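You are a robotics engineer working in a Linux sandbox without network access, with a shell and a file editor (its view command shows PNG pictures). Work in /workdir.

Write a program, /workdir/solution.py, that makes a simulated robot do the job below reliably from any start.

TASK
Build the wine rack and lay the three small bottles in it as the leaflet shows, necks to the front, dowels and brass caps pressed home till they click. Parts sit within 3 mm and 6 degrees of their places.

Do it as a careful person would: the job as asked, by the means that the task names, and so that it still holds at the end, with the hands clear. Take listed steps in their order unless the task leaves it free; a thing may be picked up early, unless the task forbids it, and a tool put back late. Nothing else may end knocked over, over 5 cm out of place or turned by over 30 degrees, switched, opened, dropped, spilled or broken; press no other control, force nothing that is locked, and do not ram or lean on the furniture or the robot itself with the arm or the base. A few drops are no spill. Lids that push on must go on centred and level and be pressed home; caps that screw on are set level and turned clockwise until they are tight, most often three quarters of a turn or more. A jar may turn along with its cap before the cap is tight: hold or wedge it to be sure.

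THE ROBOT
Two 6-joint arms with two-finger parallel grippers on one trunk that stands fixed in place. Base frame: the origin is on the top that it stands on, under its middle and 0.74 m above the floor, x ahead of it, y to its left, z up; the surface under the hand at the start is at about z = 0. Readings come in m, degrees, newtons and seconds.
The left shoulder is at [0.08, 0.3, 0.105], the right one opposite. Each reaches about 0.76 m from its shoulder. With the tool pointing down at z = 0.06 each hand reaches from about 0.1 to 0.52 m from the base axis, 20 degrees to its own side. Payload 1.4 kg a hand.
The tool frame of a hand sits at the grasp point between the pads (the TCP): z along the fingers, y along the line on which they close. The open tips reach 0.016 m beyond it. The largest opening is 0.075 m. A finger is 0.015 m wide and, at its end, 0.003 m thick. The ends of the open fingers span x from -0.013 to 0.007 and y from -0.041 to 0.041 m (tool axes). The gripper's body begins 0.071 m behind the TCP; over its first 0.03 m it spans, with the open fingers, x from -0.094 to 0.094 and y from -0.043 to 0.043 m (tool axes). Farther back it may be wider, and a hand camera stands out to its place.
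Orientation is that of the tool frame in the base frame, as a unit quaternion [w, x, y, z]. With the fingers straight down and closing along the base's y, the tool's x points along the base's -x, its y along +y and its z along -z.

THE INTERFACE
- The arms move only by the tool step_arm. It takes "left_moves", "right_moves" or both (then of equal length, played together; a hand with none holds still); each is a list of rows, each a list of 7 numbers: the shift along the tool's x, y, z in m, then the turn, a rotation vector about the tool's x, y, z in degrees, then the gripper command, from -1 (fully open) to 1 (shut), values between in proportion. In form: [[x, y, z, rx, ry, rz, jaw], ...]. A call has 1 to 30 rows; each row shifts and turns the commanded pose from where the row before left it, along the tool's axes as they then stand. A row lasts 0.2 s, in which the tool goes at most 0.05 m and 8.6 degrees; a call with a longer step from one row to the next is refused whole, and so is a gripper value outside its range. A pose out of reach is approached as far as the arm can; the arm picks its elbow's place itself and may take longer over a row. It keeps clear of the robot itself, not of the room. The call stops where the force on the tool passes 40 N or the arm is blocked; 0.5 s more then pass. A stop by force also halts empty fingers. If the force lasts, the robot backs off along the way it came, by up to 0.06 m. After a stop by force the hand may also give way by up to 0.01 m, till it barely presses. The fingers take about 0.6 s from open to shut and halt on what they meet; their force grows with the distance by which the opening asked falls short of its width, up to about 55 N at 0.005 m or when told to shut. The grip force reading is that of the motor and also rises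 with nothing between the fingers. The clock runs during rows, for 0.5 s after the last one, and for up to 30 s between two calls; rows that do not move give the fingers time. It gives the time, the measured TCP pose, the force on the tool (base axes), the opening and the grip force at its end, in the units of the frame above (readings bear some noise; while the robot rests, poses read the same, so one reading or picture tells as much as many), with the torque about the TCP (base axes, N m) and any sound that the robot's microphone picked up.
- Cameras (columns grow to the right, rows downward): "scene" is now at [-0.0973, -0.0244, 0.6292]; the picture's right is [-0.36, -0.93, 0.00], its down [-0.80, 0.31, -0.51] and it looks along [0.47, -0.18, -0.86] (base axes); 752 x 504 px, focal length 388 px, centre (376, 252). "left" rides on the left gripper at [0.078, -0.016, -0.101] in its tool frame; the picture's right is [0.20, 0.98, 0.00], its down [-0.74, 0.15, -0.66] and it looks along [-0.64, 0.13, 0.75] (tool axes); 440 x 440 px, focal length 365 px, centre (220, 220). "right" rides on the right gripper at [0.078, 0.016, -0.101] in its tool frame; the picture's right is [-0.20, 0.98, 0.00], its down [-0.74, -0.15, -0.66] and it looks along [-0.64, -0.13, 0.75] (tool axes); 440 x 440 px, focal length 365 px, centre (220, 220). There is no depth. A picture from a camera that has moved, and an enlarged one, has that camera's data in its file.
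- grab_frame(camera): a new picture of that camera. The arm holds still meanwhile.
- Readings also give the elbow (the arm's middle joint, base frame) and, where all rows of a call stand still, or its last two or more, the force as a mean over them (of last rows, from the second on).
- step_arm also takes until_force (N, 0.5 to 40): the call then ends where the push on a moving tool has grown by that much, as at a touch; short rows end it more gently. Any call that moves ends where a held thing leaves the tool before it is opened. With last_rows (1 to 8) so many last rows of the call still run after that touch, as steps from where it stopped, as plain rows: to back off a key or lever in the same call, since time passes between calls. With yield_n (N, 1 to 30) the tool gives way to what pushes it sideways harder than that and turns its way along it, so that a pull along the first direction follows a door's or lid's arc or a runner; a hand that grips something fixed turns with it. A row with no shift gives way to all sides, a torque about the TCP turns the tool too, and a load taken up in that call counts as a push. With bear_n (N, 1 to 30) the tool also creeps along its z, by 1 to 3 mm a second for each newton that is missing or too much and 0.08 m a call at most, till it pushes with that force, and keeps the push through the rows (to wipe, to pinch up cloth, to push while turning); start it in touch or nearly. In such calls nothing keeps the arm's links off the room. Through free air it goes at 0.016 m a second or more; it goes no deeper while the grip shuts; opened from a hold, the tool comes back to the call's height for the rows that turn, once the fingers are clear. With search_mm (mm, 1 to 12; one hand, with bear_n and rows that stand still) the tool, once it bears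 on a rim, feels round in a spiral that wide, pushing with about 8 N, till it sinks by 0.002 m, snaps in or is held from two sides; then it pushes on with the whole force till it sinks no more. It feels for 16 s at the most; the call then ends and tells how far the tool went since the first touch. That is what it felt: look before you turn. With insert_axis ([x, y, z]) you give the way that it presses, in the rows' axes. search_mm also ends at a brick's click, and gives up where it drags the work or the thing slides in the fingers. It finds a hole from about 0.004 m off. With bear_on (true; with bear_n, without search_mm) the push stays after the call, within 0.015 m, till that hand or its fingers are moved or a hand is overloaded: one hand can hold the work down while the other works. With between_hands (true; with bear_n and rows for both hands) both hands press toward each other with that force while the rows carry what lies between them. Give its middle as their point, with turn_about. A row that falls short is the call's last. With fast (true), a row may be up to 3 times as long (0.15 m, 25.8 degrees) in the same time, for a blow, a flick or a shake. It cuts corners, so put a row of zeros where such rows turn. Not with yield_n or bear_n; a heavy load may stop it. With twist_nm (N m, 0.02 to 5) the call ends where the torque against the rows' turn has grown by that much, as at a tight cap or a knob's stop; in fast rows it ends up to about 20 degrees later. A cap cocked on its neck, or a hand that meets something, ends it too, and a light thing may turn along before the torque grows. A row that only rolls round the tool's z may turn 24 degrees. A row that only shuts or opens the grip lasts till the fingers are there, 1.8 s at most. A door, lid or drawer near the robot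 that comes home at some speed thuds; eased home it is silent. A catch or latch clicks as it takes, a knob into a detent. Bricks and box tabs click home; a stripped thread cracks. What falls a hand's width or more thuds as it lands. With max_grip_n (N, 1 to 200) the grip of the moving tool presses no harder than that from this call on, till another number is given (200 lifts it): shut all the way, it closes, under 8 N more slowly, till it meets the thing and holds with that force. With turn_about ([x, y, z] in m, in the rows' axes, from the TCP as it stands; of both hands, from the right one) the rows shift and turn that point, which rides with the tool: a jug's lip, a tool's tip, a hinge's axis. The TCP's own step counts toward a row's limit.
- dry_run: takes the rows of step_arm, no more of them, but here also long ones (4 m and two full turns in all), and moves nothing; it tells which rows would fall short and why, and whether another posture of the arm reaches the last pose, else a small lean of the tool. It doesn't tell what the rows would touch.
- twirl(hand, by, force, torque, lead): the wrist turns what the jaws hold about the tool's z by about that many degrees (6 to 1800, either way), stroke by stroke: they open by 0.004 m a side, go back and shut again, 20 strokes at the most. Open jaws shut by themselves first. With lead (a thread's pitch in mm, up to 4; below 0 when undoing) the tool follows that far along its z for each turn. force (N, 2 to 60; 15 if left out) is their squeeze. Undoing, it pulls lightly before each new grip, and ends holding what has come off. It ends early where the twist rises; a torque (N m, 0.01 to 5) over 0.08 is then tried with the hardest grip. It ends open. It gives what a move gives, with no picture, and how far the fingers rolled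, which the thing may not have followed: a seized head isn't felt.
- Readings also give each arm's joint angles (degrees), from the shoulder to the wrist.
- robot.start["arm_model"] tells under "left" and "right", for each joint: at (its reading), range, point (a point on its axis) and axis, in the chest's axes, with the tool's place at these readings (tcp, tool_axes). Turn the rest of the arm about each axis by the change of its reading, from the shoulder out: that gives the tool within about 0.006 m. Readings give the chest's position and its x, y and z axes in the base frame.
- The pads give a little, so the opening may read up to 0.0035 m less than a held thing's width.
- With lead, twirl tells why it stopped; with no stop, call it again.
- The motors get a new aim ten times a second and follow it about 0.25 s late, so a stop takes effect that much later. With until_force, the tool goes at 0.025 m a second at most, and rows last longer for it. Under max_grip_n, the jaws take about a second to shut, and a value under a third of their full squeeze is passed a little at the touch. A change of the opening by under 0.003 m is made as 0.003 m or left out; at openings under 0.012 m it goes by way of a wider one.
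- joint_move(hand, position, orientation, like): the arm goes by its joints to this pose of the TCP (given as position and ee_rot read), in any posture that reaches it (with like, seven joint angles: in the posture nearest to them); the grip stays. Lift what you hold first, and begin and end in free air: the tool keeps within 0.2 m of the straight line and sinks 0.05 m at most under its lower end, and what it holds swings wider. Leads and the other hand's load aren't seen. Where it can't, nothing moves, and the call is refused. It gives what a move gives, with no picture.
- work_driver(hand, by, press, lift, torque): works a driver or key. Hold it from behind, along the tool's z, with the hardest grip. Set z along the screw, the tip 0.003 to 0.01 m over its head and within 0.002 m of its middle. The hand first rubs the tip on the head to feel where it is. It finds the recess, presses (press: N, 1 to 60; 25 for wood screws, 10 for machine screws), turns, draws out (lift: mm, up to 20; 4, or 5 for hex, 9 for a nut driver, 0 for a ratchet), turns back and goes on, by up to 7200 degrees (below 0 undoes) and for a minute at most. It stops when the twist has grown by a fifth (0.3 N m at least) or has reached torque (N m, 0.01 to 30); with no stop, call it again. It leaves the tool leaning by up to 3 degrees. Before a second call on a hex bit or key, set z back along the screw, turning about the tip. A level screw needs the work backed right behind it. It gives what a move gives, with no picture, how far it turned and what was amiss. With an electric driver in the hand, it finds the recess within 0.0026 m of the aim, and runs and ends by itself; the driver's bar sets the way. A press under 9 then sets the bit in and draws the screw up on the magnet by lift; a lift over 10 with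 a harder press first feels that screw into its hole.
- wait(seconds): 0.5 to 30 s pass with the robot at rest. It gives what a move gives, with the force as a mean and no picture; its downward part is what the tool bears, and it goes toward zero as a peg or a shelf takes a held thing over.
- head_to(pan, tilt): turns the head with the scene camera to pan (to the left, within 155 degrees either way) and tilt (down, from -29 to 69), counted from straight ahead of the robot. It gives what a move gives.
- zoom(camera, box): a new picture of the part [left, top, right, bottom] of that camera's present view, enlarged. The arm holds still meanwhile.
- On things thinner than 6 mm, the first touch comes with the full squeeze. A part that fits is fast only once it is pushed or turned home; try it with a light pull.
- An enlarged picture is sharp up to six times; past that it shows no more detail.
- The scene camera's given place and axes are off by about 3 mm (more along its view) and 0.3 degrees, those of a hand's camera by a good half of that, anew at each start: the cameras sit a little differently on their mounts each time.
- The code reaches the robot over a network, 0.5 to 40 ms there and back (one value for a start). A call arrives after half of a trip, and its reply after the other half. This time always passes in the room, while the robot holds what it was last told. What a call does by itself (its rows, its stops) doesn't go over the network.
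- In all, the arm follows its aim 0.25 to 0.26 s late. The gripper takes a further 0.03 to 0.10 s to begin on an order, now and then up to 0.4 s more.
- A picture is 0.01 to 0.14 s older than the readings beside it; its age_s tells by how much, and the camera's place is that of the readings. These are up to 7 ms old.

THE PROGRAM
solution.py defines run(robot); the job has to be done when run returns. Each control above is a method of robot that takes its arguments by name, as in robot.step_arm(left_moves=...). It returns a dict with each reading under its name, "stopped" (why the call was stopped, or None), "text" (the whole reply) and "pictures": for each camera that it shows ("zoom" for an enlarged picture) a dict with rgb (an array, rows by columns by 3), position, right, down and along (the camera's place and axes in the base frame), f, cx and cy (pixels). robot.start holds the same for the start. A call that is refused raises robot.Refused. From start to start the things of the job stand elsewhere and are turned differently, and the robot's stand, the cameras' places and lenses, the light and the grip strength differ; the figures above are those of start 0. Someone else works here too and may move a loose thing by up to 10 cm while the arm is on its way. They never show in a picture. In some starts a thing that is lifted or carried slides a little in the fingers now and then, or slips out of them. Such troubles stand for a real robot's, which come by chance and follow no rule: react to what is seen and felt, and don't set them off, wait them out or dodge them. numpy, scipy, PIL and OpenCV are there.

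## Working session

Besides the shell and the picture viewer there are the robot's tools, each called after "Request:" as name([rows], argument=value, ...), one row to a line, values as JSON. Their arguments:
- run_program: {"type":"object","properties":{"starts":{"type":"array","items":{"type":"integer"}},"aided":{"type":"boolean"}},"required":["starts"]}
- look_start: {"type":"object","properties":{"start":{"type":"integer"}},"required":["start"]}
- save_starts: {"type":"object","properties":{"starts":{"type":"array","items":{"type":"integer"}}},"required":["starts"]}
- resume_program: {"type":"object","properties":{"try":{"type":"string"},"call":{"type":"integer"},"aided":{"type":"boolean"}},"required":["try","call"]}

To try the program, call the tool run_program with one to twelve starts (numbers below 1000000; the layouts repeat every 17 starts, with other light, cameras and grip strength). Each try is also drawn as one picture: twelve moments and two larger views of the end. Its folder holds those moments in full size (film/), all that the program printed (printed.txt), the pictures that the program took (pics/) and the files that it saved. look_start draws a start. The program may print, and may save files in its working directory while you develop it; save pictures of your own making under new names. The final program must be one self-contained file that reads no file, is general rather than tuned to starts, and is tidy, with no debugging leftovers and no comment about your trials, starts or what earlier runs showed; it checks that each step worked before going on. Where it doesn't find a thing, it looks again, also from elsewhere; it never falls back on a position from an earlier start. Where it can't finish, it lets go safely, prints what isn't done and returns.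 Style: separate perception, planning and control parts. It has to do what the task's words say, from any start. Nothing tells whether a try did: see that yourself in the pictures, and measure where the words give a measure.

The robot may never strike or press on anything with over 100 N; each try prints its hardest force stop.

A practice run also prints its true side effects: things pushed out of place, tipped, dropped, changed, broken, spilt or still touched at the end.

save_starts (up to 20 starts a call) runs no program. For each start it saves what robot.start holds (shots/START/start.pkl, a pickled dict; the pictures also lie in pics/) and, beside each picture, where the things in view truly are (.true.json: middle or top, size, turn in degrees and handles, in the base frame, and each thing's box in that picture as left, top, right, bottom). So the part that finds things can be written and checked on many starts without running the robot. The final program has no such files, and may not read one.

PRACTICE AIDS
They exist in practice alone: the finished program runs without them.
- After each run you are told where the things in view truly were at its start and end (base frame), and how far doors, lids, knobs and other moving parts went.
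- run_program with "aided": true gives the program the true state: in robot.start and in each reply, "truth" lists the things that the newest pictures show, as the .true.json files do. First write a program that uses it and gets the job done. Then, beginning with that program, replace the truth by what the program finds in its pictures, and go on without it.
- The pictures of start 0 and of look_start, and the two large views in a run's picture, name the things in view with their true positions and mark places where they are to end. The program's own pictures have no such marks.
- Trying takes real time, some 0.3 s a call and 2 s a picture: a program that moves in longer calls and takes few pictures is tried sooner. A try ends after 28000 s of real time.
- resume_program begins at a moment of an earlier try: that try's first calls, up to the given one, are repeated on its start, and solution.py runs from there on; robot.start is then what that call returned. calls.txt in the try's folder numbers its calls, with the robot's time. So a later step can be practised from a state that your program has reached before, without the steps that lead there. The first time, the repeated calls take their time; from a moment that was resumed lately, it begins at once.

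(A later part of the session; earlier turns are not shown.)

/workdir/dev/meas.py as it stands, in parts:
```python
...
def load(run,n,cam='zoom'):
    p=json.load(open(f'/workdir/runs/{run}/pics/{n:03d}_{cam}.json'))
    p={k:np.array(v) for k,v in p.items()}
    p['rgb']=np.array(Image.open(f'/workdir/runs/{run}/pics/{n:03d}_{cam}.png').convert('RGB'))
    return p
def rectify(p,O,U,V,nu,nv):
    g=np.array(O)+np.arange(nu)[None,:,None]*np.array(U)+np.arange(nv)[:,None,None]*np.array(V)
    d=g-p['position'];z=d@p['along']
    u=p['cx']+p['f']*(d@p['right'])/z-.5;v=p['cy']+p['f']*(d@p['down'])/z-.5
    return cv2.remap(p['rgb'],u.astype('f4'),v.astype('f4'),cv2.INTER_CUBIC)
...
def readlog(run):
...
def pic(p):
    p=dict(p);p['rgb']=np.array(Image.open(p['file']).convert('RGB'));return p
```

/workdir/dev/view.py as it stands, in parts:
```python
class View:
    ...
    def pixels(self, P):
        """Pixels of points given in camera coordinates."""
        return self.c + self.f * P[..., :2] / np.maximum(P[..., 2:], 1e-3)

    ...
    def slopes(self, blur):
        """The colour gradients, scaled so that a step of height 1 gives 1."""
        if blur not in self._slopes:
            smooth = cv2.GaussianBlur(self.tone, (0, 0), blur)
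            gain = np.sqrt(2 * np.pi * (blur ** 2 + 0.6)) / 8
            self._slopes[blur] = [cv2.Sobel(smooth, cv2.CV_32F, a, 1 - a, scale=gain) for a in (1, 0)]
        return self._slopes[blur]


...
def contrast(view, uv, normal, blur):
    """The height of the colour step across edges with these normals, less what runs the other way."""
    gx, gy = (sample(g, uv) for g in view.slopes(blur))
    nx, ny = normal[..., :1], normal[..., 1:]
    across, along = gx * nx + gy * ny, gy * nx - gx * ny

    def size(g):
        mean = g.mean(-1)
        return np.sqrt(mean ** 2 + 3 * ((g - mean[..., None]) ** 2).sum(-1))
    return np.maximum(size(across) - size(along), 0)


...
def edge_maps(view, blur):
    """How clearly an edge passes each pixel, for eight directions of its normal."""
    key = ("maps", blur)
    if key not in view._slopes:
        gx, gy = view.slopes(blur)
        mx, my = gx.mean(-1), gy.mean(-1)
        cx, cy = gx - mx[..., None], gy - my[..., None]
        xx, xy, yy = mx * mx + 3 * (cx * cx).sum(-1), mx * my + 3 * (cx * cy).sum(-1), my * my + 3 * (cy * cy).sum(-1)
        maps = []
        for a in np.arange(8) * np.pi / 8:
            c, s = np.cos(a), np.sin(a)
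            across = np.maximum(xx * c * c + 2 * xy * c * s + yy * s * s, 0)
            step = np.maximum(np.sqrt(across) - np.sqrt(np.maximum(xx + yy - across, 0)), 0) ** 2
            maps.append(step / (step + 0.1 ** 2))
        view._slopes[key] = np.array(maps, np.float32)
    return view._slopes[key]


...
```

```bash
mkdir -p /workdir/src; cd /workdir/src; cat > 10_geometry.py <<'E'
import cv2
import numpy as np
from scipy.spatial.transform import Rotation

# ======================================================================================
# Geometry: poses are 4 x 4 matrices, twists are three shifts and a rotation vector
# ======================================================================================

MM = 0.001
DEG = np.pi / 180
EX, EY, EZ = np.eye(3)


def rot(axis, angle):
    return cv2.Rodrigues(np.asarray(axis, float) * angle)[0]


def pose(R=np.eye(3), p=(0, 0, 0)):
    T = np.eye(4)
    T[:3, :3], T[:3, 3] = R, p
    return T


def shift(x=0.0, y=0.0, z=0.0):
    return pose(p=(x, y, z))


def turn(axis, angle):
    return pose(rot(axis, angle))


def level(x, y, z, yaw=0.0):
    return pose(rot(EZ, yaw), (x, y, z))


def inv(T):
    return pose(T[:3, :3].T, -T[:3, :3].T @ T[:3, 3])


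def apply(T, X):
    return np.asarray(X) @ T[:3, :3].T + T[:3, 3]


def norm(v):
    return np.sqrt((np.asarray(v, float) ** 2).sum(-1))


def unit(v):
    return np.asarray(v, float) / np.maximum(norm(v), 1e-12)[..., None]


def wrap(angle, period=2 * np.pi):
    return (angle + period / 2) % period - period / 2


def bearing(v):
    return np.arctan2(v[1], v[0])


def twist(v):
    return pose(rot(v[3:6], 1.0), v[:3])


def untwist(T):
    return np.r_[T[:3, 3], Rotation.from_matrix(T[:3, :3]).as_rotvec()]


def adjoint(T):
    """Takes a twist in the frame T to the same motion as a twist of the outer frame."""
    A = np.zeros((6, 6))
    A[:3, :3] = A[3:, 3:] = T[:3, :3]
    A[:3, 3:] = np.cross(T[:3, 3], T[:3, :3].T).T
    return A


def blend(A, B, k):
    """The pose a share k of the way from A to B."""
    return A @ twist(k * untwist(inv(A) @ B))


def line_samples(a, b, step):
    a, b = np.asarray(a, float), np.asarray(b, float)
    n = max(1, int(round(norm(b - a) / step)))
    return a + (b - a) * (np.arange(n)[:, None] + 0.5) / n, np.tile(unit(b - a), (n, 1))


def circle_samples(centre, radius, step):
    n = max(12, int(round(2 * np.pi * radius / step)))
    a = (np.arange(n) + 0.5) * 2 * np.pi / n
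    out = np.c_[np.cos(a), np.sin(a), np.zeros(n)]
    return np.asarray(centre) + radius * out, np.c_[-out[:, 1], out[:, 0], out[:, 2]], out


class Shape:
    """A solid made of boxes (low, high), cylinders along z (radius, bottom, top) and hulls (normals, limits)."""

    def __init__(self, boxes=(), cylinders=(), hulls=(), corners=()):
        self.boxes = np.array(boxes, float).reshape(-1, 2, 3)
        self.cylinders = np.array(cylinders, float).reshape(-1, 3)
        self.hulls = [(np.r_[np.eye(3), -np.eye(3)], np.r_[high, -low]) for low, high in self.boxes] + list(hulls)
        corners = np.array([*corners, *self.boxes.reshape(-1, 3),
                            *(c for r, a, b in self.cylinders for c in ((-r, -r, a), (r, r, b)))])
        self.low, self.high = corners.min(0), corners.max(0)
        self.middle, self.reach = (self.low + self.high) / 2, norm(self.high - self.low) / 2

    def hides(self, eye, X, grow):
        """Which of the points X the solid, grown by that much, covers as seen from the eye (own frame)."""
        d = eye - X
        hit = np.zeros(len(X), bool)
        for normals, limits in self.hulls:
            rate = d @ normals.T + 1e-12
            t = (limits + grow - X @ normals.T) / rate
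            hit |= np.where(rate < 0, t, 0).max(1) < np.where(rate > 0, t, 1).min(1)
        for radius, bottom, top in self.cylinders:
            dd, dx = (d[:, :2] ** 2).sum(1) + 1e-12, (d[:, :2] * X[:, :2]).sum(1)
            root = np.sqrt(np.maximum(dx * dx - dd * ((X[:, :2] ** 2).sum(1) - (radius + grow) ** 2), 0))
            a, b = (np.array([[bottom - grow], [top + grow]]) - X[:, 2]) / (d[:, 2] + 1e-12)
            hit |= (np.maximum(np.maximum((-dx - root) / dd, np.minimum(a, b)), 0)
                    < np.minimum(np.minimum((-dx + root) / dd, np.maximum(a, b)), 1))
        return hit

    def distance(self, X):
        """Signed distance of points (own frame) from the boxes and cylinders."""
        gaps = [np.maximum(low - X, X - high) for low, high in self.boxes]
        gaps += [np.stack([np.hypot(X[:, 0], X[:, 1]) - r, np.maximum(a - X[:, 2], X[:, 2] - b)], -1)
                 for r, a, b in self.cylinders]
        return np.min([norm(np.maximum(gap, 0)) + np.minimum(gap.max(-1), 0) for gap in gaps], 0)

    def outline(self, eye, step):
        """Visible edge points, their tangents and their weights (own frame)."""
        X, D, W = zip(*self.edges(eye, step))
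        W = np.concatenate([np.full(len(x), w) for x, w in zip(X, W)])
        X, D = np.concatenate(X), np.concatenate(D)
        seen = ~self.hides(eye, X, -0.5 * MM)
        return X[seen], D[seen], W[seen]


class Turned(Shape):
    """A body of revolution about z; its profile lists (radius, z, weight as a crease) in mm."""

    def __init__(self, profile, cylinders):
        super().__init__(cylinders=np.array(cylinders) * MM)
        self.profile = np.array(profile, float) * [MM, MM, 1]
        side = np.diff(self.profile[:, :2], axis=0)
        self.normals = unit(np.c_[side[:, 1], -side[:, 0]])
        self.radius, self.length = self.profile[:, :2].max(0)
        heights = np.linspace(0, self.length, int(self.length / (6 * MM)) + 2)
        radii = np.interp(heights, self.profile[1:-1, 1] + 1e-9 * np.arange(len(profile) - 2), self.profile[1:-1, 0])
        self.skin = np.concatenate([circle_samples([0, 0, z], r, 8 * MM)[0] for r, z in zip(radii, heights)])

    def edges(self, eye, step):
        reach = np.hypot(eye[0], eye[1]) + 1e-9
        for (r0, z0, _), (r1, z1, _), (nr, nz) in zip(self.profile, self.profile[1:], self.normals):
            c = (nr * r0 - nz * (eye[2] - z0)) / (nr * reach) if abs(nr) > 1e-6 else 2
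            if abs(c) < 1 and np.hypot(r1 - r0, z1 - z0) > 0.4 * step:
                for a in bearing(eye) + np.arccos(c) * np.array([-1, 1]):
                    u = np.array([np.cos(a), np.sin(a)])
                    yield *line_samples([*(r0 * u), z0], [*(r1 * u), z1], step), 1.0
        for (r, z, crease), below, above in zip(self.profile[1:-1], self.normals, self.normals[1:]):
            X, D, out = circle_samples([0, 0, z], r, step)
            sight = eye - X
            view = np.c_[(sight * out).sum(1), sight[:, 2]]
            a, b = view @ below > 0, view @ above > 0
            if below[0] * above[1] - below[1] * above[0] > 1e-6:
                yield X[a != b], D[a != b], 1.0
            if crease:
                yield X[a & b], D[a & b], crease


class Bar(Shape):
    """A side profile (x, z) drawn out along y, with upright holes (x, y, top, radius); all in mm."""

    def __init__(self, profile, width, boxes, holes=()):
        self.profile, self.half = np.array(profile, float) * MM, width / 2 * MM
        super().__init__([([x0 * MM, -self.half, 0], [x1 * MM, self.half, top * MM]) for x0, x1, top in boxes])
        self.holes = np.array(holes, float).reshape(-1, 4) * MM
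        rim = np.concatenate([line_samples(p, q, 8 * MM)[0] for p, q in zip(self.profile, np.roll(self.profile, -1, 0))])
        self.skin = np.concatenate([np.insert(np.r_[rim, self.profile], 1, y, 1) for y in (-self.half, 0, self.half)])

    def edges(self, eye, step):
        P, Q = self.profile, np.roll(self.profile, -1, axis=0)
        normal = unit(np.c_[Q[:, 1] - P[:, 1], P[:, 0] - Q[:, 0]])
        front = ((eye[[0, 2]] - P) * normal).sum(1) > 0
        for i, (p, q) in enumerate(zip(P, Q)):
            for y in (-self.half, self.half):
                side = (eye[1] - y) * y > 0
                if side or front[i]:
                    weight = 0.3 if i == 0 and not front[0] else 0.6 if side and front[i] else 1.0
                    yield *line_samples([p[0], y, p[1]], [q[0], y, q[1]], step), weight
            if (front[i] or front[i - 1]) and normal[i] @ normal[i - 1] < 0.8:
                weight = 0.3 if i < 2 and not front[0] else 0.6 if front[i] and front[i - 1] else 1.0
                yield *line_samples([p[0], -self.half, p[1]], [p[0], self.half, p[1]], step), weight
        for x, y, top, radius in self.holes:
            if not 0 < eye[2] < top:
                yield *circle_samples([x, y, top if eye[2] > 0 else 0], radius, step * 0.6)[:2], 1.0


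class Loft(Shape):
    """Rectangles (z, x0, x1, y0, y1) in mm, from high z to low, joined by flat faces; the first ones give edges."""

    def __init__(self, sections, edged):
        self.rings = np.array([[(x0, y0, z), (x1, y0, z), (x1, y1, z), (x0, y1, z)] for z, x0, x1, y0, y1 in sections]) * MM
        self.edged, hulls = edged, []
        for a, b in zip(self.rings, self.rings[1:]):
            normals = np.r_[unit(np.cross(b - a, np.roll(a, -1, 0) - a)), [EZ, -EZ]]
            hulls.append((normals, (normals * np.r_[a, a[:1], b[:1]]).sum(1)))
        super().__init__(hulls=hulls, corners=self.rings.reshape(-1, 3))
        lines = [(a[k], b[k]) for a, b in zip(self.rings, self.rings[1:]) for k in range(4)]
        lines += [(a[k] + share * (a[k + 1] - a[k]), b[k] + share * (b[k + 1] - b[k]))
                  for a, b in zip(self.rings, self.rings[1:]) for k in (0, 2) for share in (1 / 3, 2 / 3)]
        self.skin = np.concatenate([self.rings[0]] + [line_samples(a, b, 7 * MM)[0] for a, b in lines])

    def edges(self, eye, step):
        for i, (a, b, (normals, limits)) in enumerate(zip(self.rings[:self.edged], self.rings[1:], self.hulls)):
            front = normals @ eye > limits
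            for k in range(4):
                if front[k] != front[(k - 1) % 4]:
                    yield *line_samples(a[k], b[k], step), 1.0
                if i == 0 and front[k] != front[4]:
                    yield *line_samples(a[k], a[(k + 1) % 4], step / 3), 1.0


E
cat > 20_models.py <<'E'
# ======================================================================================
# Models: the kit, the leaflet's plan and the robot's build
# ======================================================================================

def slab(length, width, height, holes=()):
    x = length / 2
    return Bar([(-x, 0), (x, 0), (x, height), (-x, height)], width, [(-x, x, height)], holes)


def rail(height, notches, depth, radius):
    top = [(110, 20)] + ([(70, 20), (70, height)] if height > 20 else [])
    half = np.arccos(1 - depth / radius)
    boxes, edge = [(-110, 110, min(20, height - depth))], 70 if height > 20 else 110
    for x in notches:
        top += [(x + radius * np.sin(a), height - depth + radius * (1 - np.cos(a))) for a in np.linspace(half, -half, 9)]
        boxes.append((x + radius * np.sin(half), edge, height))
        edge = x - radius * np.sin(half)
    boxes.append((-70 if height > 20 else -110, edge, height))
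    top += ([(-70, height), (-70, 20)] if height > 20 else []) + [(-110, 20)]
    return Bar([(-110, 0), (110, 0)] + top, 24, boxes, [(-95, 0, 20, 6.5), (95, 0, 20, 6.5)])


CORNERS = [(x, y) for y in (60, -60) for x in (-95, 95)]
DOME = [(10.3 * np.cos(a) ** 0.93, 14.5 + 7.5 * np.sin(a) ** 0.93, 0) for a in np.linspace(0, np.pi / 2, 7)[:-1]]
BOTTLE = Turned([(0, 0, 0), (23.5, 0, 0.3), (26, 3, 0), (26, 19, 0.6), (26, 26, 0.6), (26, 78.5, 0.6), (26, 89.5, 0.6),
                 (26, 114, 0), (12, 140, 0), (12, 152.5, 1), (12, 190, 0.6), (0, 190, 0)],
                [(26, 2, 114), (19, 113, 127), (12, 126, 190)])
SHAPES = {
    "plinth": slab(230, 160, 16, [(x, y, 16, 6.3) for x, y in CORNERS]),
    "low back rail": rail(20, [37, -37], 13, 27),
    "low neck rail": rail(32, [37, -37], 11, 13),
    "top back rail": rail(20, [0], 13, 27),
    "top neck rail": rail(32, [0], 11, 13),
    "dowel": Turned([(0, 0, 0), (4.4, 0, 0.5), (5.9, 1.5, 0), (5.9, 46.5, 0), (4.4, 48, 0.5), (0, 48, 0)], [(5.9, 1, 47)]),
    "post": Turned([(0, 0, 0), (12, 0, 1), (12, 49.7, 0.7), (6, 49.7, 0.4), (6, 81.1, 0.2), (4.1, 83, 0.4), (0, 83, 0)],
                   [(12, 0, 49.7), (6, 49, 82)]),
    "cap": Turned([(0, 0, 0), (10.3, 0, 1), *DOME, (0, 22, 0)], [(10.3, 0, 15), (7, 14, 20)]),
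    "rose": BOTTLE, "chardonnay": BOTTLE, "merlot": BOTTLE,
}

SIDE = {"left": 1.0, "right": -1.0}
JOINT_LOW = np.array([-148, -88, 2, -88, 2, -118]) * DEG
JOINT_HIGH = np.array([173, 118, 175, 88, 178, 118]) * DEG
FINGER_SECTIONS = [(16, -6, 6, 0, 3), (-8, -27, 6.3, 0, 6), (-45, -66, 6.5, 2, 26), (-56, -97, 6.5, 2, 26)]
FINGERS = {1: Loft(FINGER_SECTIONS, 2), -1: Loft([(z, a, b, -d, -c) for z, a, b, c, d in FINGER_SECTIONS], 2)}
PALM = Shape(np.array([[(-97, -42, -85), (7, 42, -54)], [(-72, -28, -140), (-16, 28, -85)]]) * MM)
HAND_CAMERA = Shape(np.array([[(68, -27, -124), (98, 27, -92)], [(-16, -20, -124), (80, 20, -110)]]) * MM)
FULL_GAP = 75 * MM


def forward(hand, q):
    """The tool's pose at joint angles q, with a point on each joint's axis and the axes."""
    s = SIDE[hand]
    points = np.array([(60, 300, 64), (80, 300, 105), (80, 300, 369), (325, 300, 429), (325, 300, 355), (325, 300, 319.7)])
    points = points * [MM, s * MM, MM]
    axes = np.array([-s * EZ, EY, EY, EY, s * EX, s * EZ])
    T = np.eye(4)
    for j, angle in enumerate(q - np.array([0, 0, 90, 90, 90, 0]) * DEG):
        R = rot(axes[j], angle)
        T = T @ pose(R, points[j] - R @ points[j])
        points[j], axes[j] = apply(T, points[j]), T[:3, :3] @ axes[j]
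    return T @ pose(np.diag([-1.0, 1, -1]), (0.281, 0.3 * s, 0.1887)), points, axes


def inverse(hand, T):
    """The joint angles that put the tool at T, or None beyond the arm's length."""
    s = SIDE[hand]
    wrist = T[:3, 3] - 0.1663 * T[:3, 2] - 0.044 * T[:3, 0] - (0.06, 0.3 * s, 0.105)
    azimuth = bearing(wrist)
    R = rot(EZ, -azimuth) @ T[:3, :3]
    roll, pitch = np.arcsin(np.clip(R[1, 2], -1, 1)), np.arctan2(-R[0, 2], -R[2, 2])
    spin = bearing(-(rot(EY, pitch) @ rot(EX, roll)).T @ R[:, 0])
    r, h = np.hypot(wrist[0], wrist[1]) - 0.02 + 0.074 * np.sin(pitch), wrist[2] + 0.074 * np.cos(pitch)
    upper, fore = 0.264, np.hypot(0.245, 0.06)
    c = (r * r + h * h - upper ** 2 - fore ** 2) / (2 * upper * fore)
    if abs(c) > 1:
        return None
    bend = np.arccos(c)
    shoulder = np.arctan2(r, h) - np.arctan2(fore * np.sin(bend), upper + fore * np.cos(bend))
    elbow = bend + np.arctan2(0.06, 0.245)
    return np.array([-s * azimuth, shoulder, elbow, pitch + np.pi - shoulder - elbow, np.pi / 2 + s * roll, s * spin])


def joint_room(q):
    return -np.inf if q is None else min((q - JOINT_LOW).min(), (JOINT_HIGH - q).min())


def weight_torques(hand, q):
    T, points, axes = forward(hand, q)
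    centres = np.array([points[0], points[1:3].mean(0), points[2:4].mean(0), points[4], points[5], apply(T, (-0.035, 0, -0.095))])
    weights = 9.81 * np.array([0, 1.2, 1.0, 0.45, 0.35, 0.6])
    return np.array([np.cross(weights[j:] @ (centres[j:] - points[j]), -EZ) @ axes[j] for j in range(6)])


def tool_turn(heading, lean):
    """The fingers point down and lean forward along the heading; the jaws close level."""
    return pose(rot(EZ, heading) @ rot(EY, -lean) @ np.diag([-1.0, 1, -1]))


E
cat > 30_pictures.py <<'E'
# ======================================================================================
# Perception: edges in pictures
# ======================================================================================

class View:
    """A picture with its camera; T takes camera coordinates (right, down, along) to the base frame as reported."""

    def __init__(self, picture):
        self.rgb = np.asarray(picture["rgb"])
        self.f, self.c = float(picture["f"]), np.array([picture["cx"], picture["cy"]], float) - 0.5
        u, _, vt = np.linalg.svd(np.c_[picture["right"], picture["down"], picture["along"]])
        self.T = pose(u @ vt, picture["position"])
        self.size = np.array(self.rgb.shape[1::-1])
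        self.tone = np.log(self.rgb.astype(np.float32) + 14)
        self.cache = {}

    def pixels(self, P):
        """Pixels of points given in camera coordinates."""
        return self.c + self.f * P[..., :2] / np.maximum(P[..., 2:], 1e-3)

    def inside(self, uv):
        return ((uv >= 3) & (uv <= self.size - 4)).all(-1)

    def slopes(self, blur):
        """The colour gradients, scaled so that a step of height 1 gives 1."""
        if blur not in self.cache:
            smooth = cv2.GaussianBlur(self.tone, (0, 0), blur)
            gain = np.sqrt(2 * np.pi * (blur ** 2 + 0.6)) / 8
            self.cache[blur] = [cv2.Sobel(smooth, cv2.CV_32F, a, 1 - a, scale=gain) for a in (1, 0)]
        return self.cache[blur]

    def edge_maps(self, blur):
        """How clearly an edge passes each pixel, for eight directions of its normal."""
        gx, gy = self.slopes(blur)
        mx, my = gx.mean(-1), gy.mean(-1)
        cx, cy = gx - mx[..., None], gy - my[..., None]
        xx, xy, yy = mx * mx + 3 * (cx * cx).sum(-1), mx * my + 3 * (cx * cy).sum(-1), my * my + 3 * (cy * cy).sum(-1)
        maps = []
        for a in np.arange(8) * np.pi / 8:
            c, s = float(np.cos(a)), float(np.sin(a))
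            across = np.maximum(xx * c * c + 2 * xy * c * s + yy * s * s, 0)
            step = np.maximum(np.sqrt(across) - np.sqrt(np.maximum(xx + yy - across, 0)), 0) ** 2
            maps.append(step / (step + 0.1 ** 2))
        return np.array(maps, np.float32)


def direction_bins(normal):
    return np.round(np.arctan2(normal[..., 1], normal[..., 0]) * 8 / np.pi).astype(int) % 8


def sample(image, uv):
    flat = np.ascontiguousarray(uv, np.float32).reshape(-1, 2)
    count = len(flat)
    flat = np.vstack([flat, np.zeros((1024 - count % 1024, 2), np.float32)]).reshape(-1, 1024, 2)
    out = cv2.remap(image, flat, None, cv2.INTER_LINEAR, borderMode=cv2.BORDER_REPLICATE)
    return out.reshape(-1, *image.shape[2:])[:count].reshape(*np.shape(uv)[:-1], *image.shape[2:])


def contrast(view, uv, normal, blur):
    """The height of the colour step across edges with these normals, less what runs the other way."""
    gx, gy = (sample(g, uv) for g in view.slopes(blur))
    nx, ny = normal[..., :1], normal[..., 1:]

    def size(g):
        mean = g.mean(-1)
        return np.sqrt(mean ** 2 + 3 * ((g - mean[..., None]) ** 2).sum(-1))
    return np.maximum(size(gx * nx + gy * ny) - size(gy * nx - gx * ny), 0)


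def uncovered(P, covers):
    """Which points (camera frame) none of the covers (shape, pose in the camera frame, margin) hides."""
    free = np.ones(len(P), bool)
    sight = unit(P)
    for shape, M, grow in covers:
        middle = apply(M, shape.middle)
        near = free & (middle @ middle - np.maximum(sight @ middle, 0) ** 2 < (shape.reach + 2 * abs(grow)) ** 2)
        if near.any():
            back = inv(M)
            free[near] = ~shape.hides(back[:3, 3], apply(back, P[near]), grow)
    return free


def visible_edges(view, shape, M, covers=(), spacing=5.0):
    """Edge points and tangents (own frame) of a shape at M (camera frame) that the picture shows, with weights."""
    eye = inv(M)[:3, 3]
    reach = norm(eye - np.clip(eye, shape.low, shape.high))
    X, D, W = shape.outline(eye, max(spacing * reach / view.f, shape.reach / 75))
    P = apply(M, X)
    keep = view.inside(view.pixels(P)) & (P[:, 2] > 0.02)
    keep[keep] = uncovered(P[keep], covers)
    X, D = X[keep], D[keep]
    return X, D, W[keep] * np.clip(1.5 * norm(np.cross(D, unit(X - eye))), 0.1, 1)


def project_edges(view, M, X, D):
    """Pixels and picture normals of edge points."""
    P = apply(M, X)
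    uv = view.pixels(P)
    along = unit(view.pixels(P + 1e-4 * D @ M[:3, :3].T) - uv)
    return uv, np.c_[-along[:, 1], along[:, 0]]


def edge_gradients(view, P, normal):
    """How far edge points (camera frame) move along their normals for each part of a twist of that frame."""
    g = np.c_[normal, -(normal * P[:, :2]).sum(1) / P[:, 2]] * (view.f / P[:, 2:])
    return np.c_[g, np.cross(P, g)]


def match_edges(view, uv, normal, span):
    """For each edge point, the offset along its normal to the likeliest edge within span pixels, and its clearness."""
    blur = 1.0 if span < 7 else 1.6 if span < 16 else 3.0
    offsets = np.linspace(-span, span, 2 * int(min(span * 1.5, 18)) + 1)
    along = np.c_[normal[:, 1], -normal[:, 0]]
    spots = uv[:, None] + offsets[None, :, None] * normal[:, None]
    c = sum(contrast(view, spots + k * blur * along[:, None], normal[:, None], blur) for k in (-1, 1)) / 2
    peak = (c[:, 1:-1] >= c[:, :-2]) & (c[:, 1:-1] > c[:, 2:])
    merit = peak * c[:, 1:-1] / (c[:, 1:-1] + 0.2) * np.exp(-0.8 * (offsets[1:-1] / span) ** 2)
    rows, best = np.arange(len(uv)), merit.argmax(1) + 1
    a, b, d = c[rows, best - 1], c[rows, best], c[rows, best + 1]
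    fine = np.clip(0.5 * (a - d) / np.minimum(a - 2 * b + d, -1e-9), -0.5, 0.5)
    return offsets[best] + fine * (offsets[1] - offsets[0]), peak[rows, best - 1] * b ** 2 / (b ** 2 + 0.08 ** 2)


def best_slide(view, uv, normal, weight, span):
    """The shift and roll of all edge points, within span pixels, that lays them best on edges; gives their new pixels."""
    cell = max(1, int(span / 24))
    pad = int(span / cell) + 1
    maps = np.array([cv2.resize(m, None, fx=1 / cell, fy=1 / cell, interpolation=cv2.INTER_AREA)
                     for m in view.edge_maps(1.6 if cell == 1 else 3.0)])
    maps = np.pad(maps - maps.mean(), ((0, 0), (2 * pad, 2 * pad), (2 * pad, 2 * pad)))
    offsets = np.arange(-pad, pad + 1) * cell
    prior = np.exp(-0.4 * (offsets[:, None] ** 2 + offsets ** 2) / span ** 2)
    best, centre = (-np.inf, uv), uv.mean(0)
    for roll in np.array([0, -2, 2, -4, 4][:1 + 2 * min(int(span / 20), 2)]) * DEG:
        turned = centre + (uv - centre) @ rot(EZ, roll)[:2, :2].T
        spots = np.clip(np.round((turned + 0.5) / cell - 0.5).astype(int) + pad, 0, np.array(maps.shape[:0:-1]) - 2 * pad - 1)
        score = prior * sum(w * maps[k, v:v + 2 * pad + 1, u:u + 2 * pad + 1]
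                            for (u, v), k, w in zip(spots, direction_bins(normal), weight))
        if score.max() > best[0]:
            best = score.max(), turned + offsets[np.array(np.unravel_index(score.argmax(), score.shape))[::-1]]
    return best[1]


E
cat > 40_belief.py <<'E'
# ======================================================================================
# Perception: one Kalman filter over the cameras' mounts, the arms' errors and the parts' places
# ======================================================================================

def spread(shifts, turns):
    """A covariance of a twist from deviations in mm and degrees."""
    return np.diag(np.r_[np.broadcast_to(shifts, 3) * MM, np.broadcast_to(turns, 3) * DEG] ** 2)


class Belief:
    """A Gaussian over all unknowns, which their owners hold as blocks."""

    def __init__(self):
        self.mean, self.cov = np.zeros(0), np.zeros((0, 0))

    def add(self, cov, mean=0.0):
        block = slice(len(self.mean), len(self.mean) + len(cov))
        self.mean, self.cov = np.r_[self.mean, np.broadcast_to(mean, len(cov))], np.pad(self.cov, (0, len(cov)))
        self.cov[block, block] = cov
        return block

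    def reset(self, block, cov):
        self.mean[block] = self.cov[block] = self.cov[:, block] = 0
        self.cov[block, block] = cov

    def loosen(self, block, cov, keep=1.0):
        """Adds uncertainty to a block, of whose old value only the share keep lasts."""
        self.mean[block] *= keep
        self.cov[block] *= keep
        self.cov[:, block] *= keep
        self.cov[block, block] += cov


class Frame:
    """A pose that hangs on a parent frame (or the room), uncertain by a twist in its own axes."""

    def __init__(self, belief, parent, local, cov):
        self.belief, self.parent, self.local = belief, parent, local
        self.block = None if cov is None else belief.add(cov)

    def linear(self, x):
        """The pose for the unknowns x, and its twist in the room for a change of each of them."""
        T, J = self.parent.linear(x) if self.parent else (np.eye(4), np.zeros((6, len(x))))
        T = T @ self.local
        if self.block:
            T = T @ twist(x[self.block])
            J[:, self.block] += adjoint(T)
        return T, J

    @property
    def pose(self):
        return self.linear(self.belief.mean)[0]

    @property
    def offset(self):
        """The pose in the parent's frame."""
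        return self.local @ twist(self.belief.mean[self.block]) if self.block else self.local

    def attach(self, parent, T, cov, axes=None):
        """Hangs the frame on a parent at the room pose T; cov is that of a twist of the frame axes (default: level at T)."""
        A = adjoint(inv(T) @ (shift(*T[:3, 3]) if axes is None else axes))
        self.parent, self.local = parent, inv(parent.pose) @ T if parent else T
        self.belief.reset(self.block, A @ cov @ A.T)

    def doubt(self, cov):
        """Adds the uncertainty of a twist in level axes."""
        A = adjoint(pose(self.pose[:3, :3].T))
        self.belief.loosen(self.block, A @ cov @ A.T)


class Part(Frame):
    """A frame with a shape."""

    def __init__(self, belief, kind, shape, parent=None, local=np.eye(4), cov=np.zeros((6, 6))):
        super().__init__(belief, parent, local, cov)
        self.kind, self.shape = kind, shape

    @property
    def middle(self):
        return apply(self.pose, self.shape.middle)


class Linkage:
    """Where an arm's tool truly is at given angles: joint offsets, sag, a shifted base and a rest that varies with posture."""
    REST = spread(0.5, 0.15)

    def __init__(self, belief, hand):
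        self.belief, self.hand, self.angles = belief, hand, None
        self.offsets = belief.add(np.eye(6) * (1.5 * DEG) ** 2)
        self.sag = belief.add(np.diag(np.array([0, 0.04, 0.06, 0.25, 0.4, 0]) * DEG) ** 2, np.array([0, 0.04, 0.07, 0.45, 1.0, 0]) * DEG)
        self.base, self.rest = belief.add(spread(5, 0.7)), belief.add(self.REST)
        self.fingers = [Part(belief, "finger", FINGERS[side], self, cov=None) for side in (1, -1)]

    def linear(self, x, angles=None):
        angles = self.angles if angles is None else angles
        torques, B = weight_torques(self.hand, angles), twist(x[self.base])
        T, points, axes = forward(self.hand, angles + x[self.offsets] + x[self.sag] * torques)
        T = B @ T @ twist(x[self.rest])
        J = np.zeros((6, len(x)))
        J[:, self.offsets] = adjoint(B) @ np.c_[np.cross(points, axes), axes].T
        J[:, self.sag] = J[:, self.offsets] * torques
        J[:, self.base], J[:, self.rest] = adjoint(B), adjoint(T)
        return T, J

    @property
    def pose(self):
        return self.at(self.angles)

    def at(self, angles):
        return self.linear(self.belief.mean, angles)[0]

    def solve(self, T, rounds=2):
        """The angles at which the tool truly is at T, or None."""
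        x = self.belief.mean
        bent = inverse(self.hand, inv(twist(x[self.base])) @ T @ inv(twist(x[self.rest])))
        if bent is None:
            return None
        angles = bent - x[self.offsets]
        for _ in range(rounds):
            angles = bent - x[self.offsets] - x[self.sag] * weight_torques(self.hand, angles)
        return angles

    def update(self, angles, gap):
        if self.angles is not None:
            keep = np.exp(-norm(angles - self.angles) / (40 * DEG))
            self.belief.loosen(self.rest, (1 - keep ** 2) * self.REST, keep)
        self.angles = angles
        for finger, side in zip(self.fingers, (1, -1)):
            finger.local = shift(y=side * gap / 2)

    def body(self):
        """The arm as shapes with their poses."""
        T, points = self.pose, forward(self.hand, self.angles)[1]
        pieces = [(finger.shape, T @ finger.local) for finger in self.fingers] + [(PALM, T), (HAND_CAMERA, T)]
        chain = [points[0] * (1, 1, 0), *points[1:4], points[5]]
        for a, b in zip(chain, chain[1:]):
            axis = unit(b - a)
            along = pose(rot(unit(np.cross(EZ, axis)), np.arccos(axis[2])), a)
            pieces.append((Shape(cylinders=[(0.045, -0.035, norm(b - a) + 0.035)]), along))
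        return pieces


class Match:
    """The outcome of laying parts on a picture: a new mean and covariance, and how well each part's edges were met."""

    def __init__(self, mean, cov, support, seen):
        self.mean, self.cov, self.support, self.seen = mean, cov, support, seen


def align(belief, view, camera, parts, covers, slide=False):
    """An iterated Kalman step that lays the parts' edges on the picture's; covers are (shape, room pose, margin)."""
    def relate(x):
        C, Jc = camera.linear(x)
        back = inv(C)
        frames = [part.linear(x) for part in parts]
        return back, [back @ T for T, _ in frames], np.concatenate([adjoint(back) @ (J - Jc) for _, J in frames])

    def outlines(back, poses):
        fixed = [(shape, back @ T, grow) for shape, T, grow in covers]
        moving = [(part.shape, M, 1.2 * MM if part.kind == "finger" else 0.0) for part, M in zip(parts, poses)]
        return [visible_edges(view, part.shape, M, fixed + moving[:i] + moving[i + 1:])
                for i, (part, M) in enumerate(zip(parts, poses))]

    x, count = belief.mean.copy(), len(parts)
    back, poses, J = relate(x)
    edges = outlines(back, poses)
    blocks = [slice(6 * i, 6 * i + 6) for i in range(count)]
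    S, spans = J @ belief.cov @ J.T, np.full(count, 2.5)
    for i, (M, (X, D, _)) in enumerate(zip(poses, edges)):
        if len(X):
            G = edge_gradients(view, apply(M, X), project_edges(view, M, X, D)[1])
            spans[i] += 2.5 * np.sqrt(np.percentile(((G @ S[blocks[i], blocks[i]]) * G).sum(1), 80))
    final = False
    for turn_number in range(12):
        flat = [project_edges(view, M, X, D) for M, (X, D, _) in zip(poses, edges)]
        wide = [i for i in range(count) if spans[i] > 12 and len(edges[i][0])] if slide and turn_number == 0 else []
        if wide:
            uv, normal, W = (np.concatenate([(*flat[i], edges[i][2])[k] for i in wide]) for k in range(3))
            slid = ((best_slide(view, uv, normal, W, min(spans[wide].max(), 110)) - uv) * normal).sum(1)
            slid = dict(zip(wide, np.split(slid, np.cumsum([len(edges[i][0]) for i in wide])[:-1])))
        spans = np.minimum(spans, 36)
        rows = {}
        for i, (M, (X, _, W), (uv, normal)) in enumerate(zip(poses, edges, flat)):
            if len(X):
                P = apply(M, X)
                offset, clear = (slid[i], np.ones(len(X))) if i in wide else match_edges(view, uv, normal, spans[i])
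                noise = np.hypot(0.5, 0.12 * MM * view.f / np.median(P[:, 2]))
                rows[i] = edge_gradients(view, P, normal), offset, W * clear, noise
        S, moved, step = J @ belief.cov @ J.T, J @ (x - belief.mean), np.zeros(6 * count)
        for tight in (0.6, 0.4, 0.25, 0.25):
            A, b = np.zeros((6 * count, 6 * count)), np.zeros(6 * count)
            for i, (G, offset, W, noise) in rows.items():
                width = max(tight * spans[i], 1.5 * noise)
                w = W / (1 + len(W) / 40) / max(noise, 0.1 * spans[i]) ** 2
                if i not in wide:
                    w = w / (1 + ((offset - G @ step[blocks[i]]) / width) ** 2) ** 2
                A[blocks[i], blocks[i]], b[blocks[i]] = G.T @ (G * w[:, None]), G.T @ (w * offset)
            gain = np.linalg.inv(np.eye(6 * count) + A @ S)
            pull = gain @ (b + A @ moved)
            step = S @ pull - moved
        reach = belief.cov @ J.T
        x = belief.mean + reach @ pull
        if final:
            break
        final = spans.max() <= 4
        back, poses, J = relate(x)
        if wide or final or turn_number == 2:
            edges = outlines(back, poses)
        spans = np.maximum(np.minimum(spans * 0.65, 20 if wide else 36), 2.5)
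    support, seen = dict.fromkeys(parts, 0.0), dict.fromkeys(parts, 0.0)
    for i, (G, offset, W, noise) in rows.items():
        seen[parts[i]] = edges[i][2].sum()
        support[parts[i]] = W @ np.exp(-0.5 * ((offset - G @ step[blocks[i]]) / (2.5 * noise)) ** 2) / seen[parts[i]]
    cov = belief.cov - reach @ gain @ A @ reach.T
    return Match(x, (cov + cov.T) / 2, support, seen)


E
cd ../dev; cat > lib.py <<'E'
import glob as _g, os as _o
_o.environ.setdefault('OMP_NUM_THREADS','1')
for _f in sorted(_g.glob('/workdir/src/[1-8]*.py')): exec(compile(open(_f).read(),_f,'exec'))
from meas import *
np.set_printoptions(precision=4,suppress=True,linewidth=170)
def Tof(r,h):
    q=r[h+'_ee_rot'];return pose(Rotation.from_quat([*q[1:],q[0]]).as_matrix(),r[h+'_position'])
def overlay(view,C,items,k=1,covers=()):
    im=cv2.resize(view.rgb,None,fx=k,fy=k,interpolation=cv2.INTER_CUBIC) if k!=1 else view.rgb.copy()
    Ms=[(s,inv(C)@T,0.) for s,T in items];cv=[(s,inv(C)@T,g) for s,T,g in covers]
    for i,(s,M,_) in enumerate(Ms):
        X,D,W=visible_edges(view,s,M,Ms[:i]+Ms[i+1:]+cv,spacing=4/k)
        for u in project_edges(view,M,X,D)[0]:
            u=np.round((u+.5)*k-.5).astype(int);im[u[1],u[0]]=(0,255,255)
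    return im
E
cat > f2.py <<'E'
from lib import *
log=readlog('008');last=None;out=[]
for n,name,kw,r in log:
    if 'right_position' in r: last=r
    if name=='grab_frame' and kw['camera']=='right':
        v=View(pic(r['pictures']['right']));T=Tof(last,'right');g=last['right_finger_gap']
        X=inv(T)@v.T
        v.rgb=(255*(v.rgb/255)**.6).astype('u1')
        out.append(overlay(v,X,[(FINGERS[s],shift(y=s*g/2)) for s in(1,-1)],2)[240:820,150:850])
print(X)
Image.fromarray(np.hstack([out[0],out[3]])).save('../pics/m.png')
E
python f2.py
```

```text
[[-0.2015 -0.7391 -0.6428  0.0776]
 [ 0.9795 -0.1516 -0.1327  0.0167]
 [ 0.0006 -0.6564  0.7545 -0.1009]
 [ 0.      0.      0.      1.    ]]
```

View /workdir/pics/m.png

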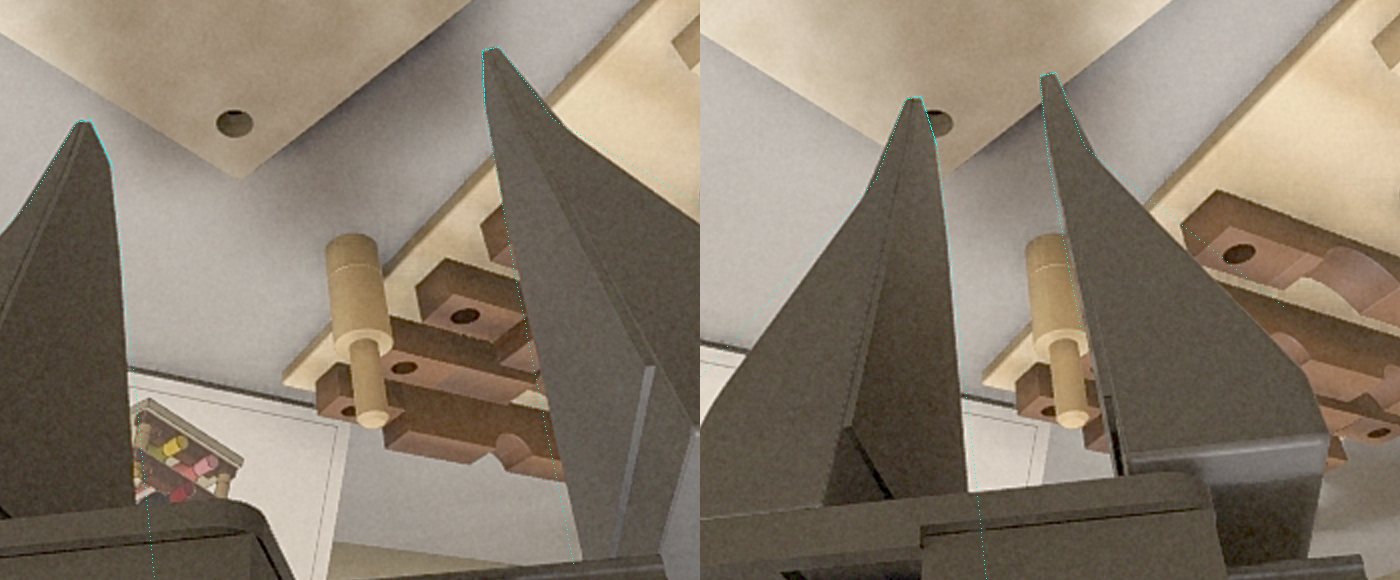

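```bash
cd /workdir/dev; cat > f3.py <<'E'
from lib import *
from scipy.optimize import least_squares
data=[];gi=0
log=readlog('008')
for n,name,kw,r in log:
    if 'right_position' in r: last=r
    if name=='grab_frame' and kw['camera']=='right' and last['right_finger_gap']>.005:
        v=View(pic(r['pictures']['right']));data.append((0,v,inv(Tof(last,'right'))@v.T,last['right_finger_gap']))
for s in range(1,17):
    st=pickle.load(open(f'../shots/{s}/start.pkl','rb'))
    for h in ('left','right'):
        gi+=1;v=View(st['pictures'][h]);data.append((gi,v,inv(Tof(st,h))@v.T,st[h+'_finger_gap']))
print([np.round(d[2][:3,3]*1e3,1).tolist() for d in data[5:15]],[d[1].f for d in data[5:15]])
sec=np.array([(16, -6, 6, 0, 3), (-8, -27, 6.3, 0, 6), (-40, -58, 6.5, 1, 20)],float)
def shapes(sec): return {1:Loft(sec,2),-1:Loft([(z,a,b,-d,-c) for z,a,b,c,d in sec],2)}
mounts=np.zeros((gi+1,6))
for it,span in enumerate([12,8,6,4,3,3,2.5]):
    sh=shapes(sec);rows=[]
    for g,v,X,gap in data:
        C=X@twist(mounts[g])
        for s in(1,-1):
            M=inv(C)@shift(y=s*gap/2)
            P,D,W=visible_edges(v,sh[s],M,[(PALM,inv(C),.004),(sh[-s],inv(C)@shift(y=-s*gap/2),.001)],4)
            uv,nrm=project_edges(v,M,P,D);off,cl=match_edges(v,uv,nrm,span)
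            G=edge_gradients(v,apply(M,P),nrm)
            # bilinear weights of points on the section corners
            z=P[:,2]/MM;k=(z<sec[1,0]-1e-6).astype(int);t=(z-sec[k,0])/(sec[k+1,0]-sec[k,0])
            S=sec[k]*(1-t[:,None])+sec[k+1]*t[:,None]
            a=(P[:,0]/MM-S[:,1])/(S[:,2]-S[:,1]);b=(s*P[:,1]/MM-S[:,3])/(S[:,4]-S[:,3])
            gl=G[:,:3]@M[:3,:3]*MM
            Js=np.zeros((len(P),3,5));r=np.arange(len(P))
            for kk,w in((k,1-t),(k+1,t)):
                Js[r,kk]=w[:,None]*np.c_[gl[:,2],gl[:,0]*(1-a),gl[:,0]*a,s*gl[:,1]*(1-b),s*gl[:,1]*b]
            Jm=np.zeros((len(P),gi+1,6));Jm[:,g]=-G
            rows.append((np.c_[Js.reshape(len(P),-1),Jm.reshape(len(P),-1)],off,W*cl))
    J,off,W=[np.concatenate([r[k] for r in rows]) for k in range(3)]
    s0=np.array([(16, -6, 6, 0, 3), (-8, -27, 6.3, 0, 6), (-40, -58, 6.5, 1, 20)],float)
    sig=np.r_[np.array([[.3,2,1,.2,.5],[2,3,1,.5,2],[.01,4,1,3,4]]).ravel(),np.tile([.001]*3+[.003]*3,gi+1)]
    p=np.r_[(sec-s0).ravel(),mounts.ravel()];d=np.zeros(len(p))
    for _ in range(4):
        w=W/(1+((off-J@d)/(span*.35))**2)**2/.7**2/3
        d=np.linalg.solve(J.T@(J*w[:,None])+np.diag(sig**-2),J.T@(w*off)-p/sig**2)
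    sec=sec+d[:15].reshape(3,5);mounts=mounts+d[15:].reshape(-1,6)
    print(span,np.sqrt(np.average((off-J@d)**2,weights=w)))
print(sec);print(mounts.mean(0)*1e3,mounts.std(0)*1e3);print(mounts[0]*1e3)
E
python f3.py
```

```text
[[77.4, -16.1, -100.3], [77.0, 16.0, -100.6], [77.2, -16.0, -100.4], [77.2, 15.1, -101.3], [77.5, -15.8, -100.5], [77.0, 16.0, -101.2], [77.7, -16.4, -100.4], [78.0, 16.3, -101.1], [77.5, -15.7, -100.7], [77.4, 16.9, -101.0]] [364.8, 364.8, 364.8, 364.8, 364.8, 364.8, 364.8, 364.8, 364.8, 364.8]
12 0.5135887781900004
8 0.3532909004497804
6 0.3091763101458781
4 0.28065887362501674
3 0.25619299373041254
3 0.2563638616331503
2.5 0.23786638591432874
[[ 15.6578  -5.8495   6.0611   0.1043   2.7788]
 [-11.4245 -29.3915   6.2828   0.8091   7.4537]
 [-40.     -51.4093   6.4359   2.7449  19.2092]]
[-0.3791 -0.1081  0.1089  0.0832 -0.631  -0.1338] [0.906  1.1056 1.821  1.0795 1.3313 2.127 ]
[-0.3838  0.1078 -0.1673 -0.2729  3.3702  1.9983]
```

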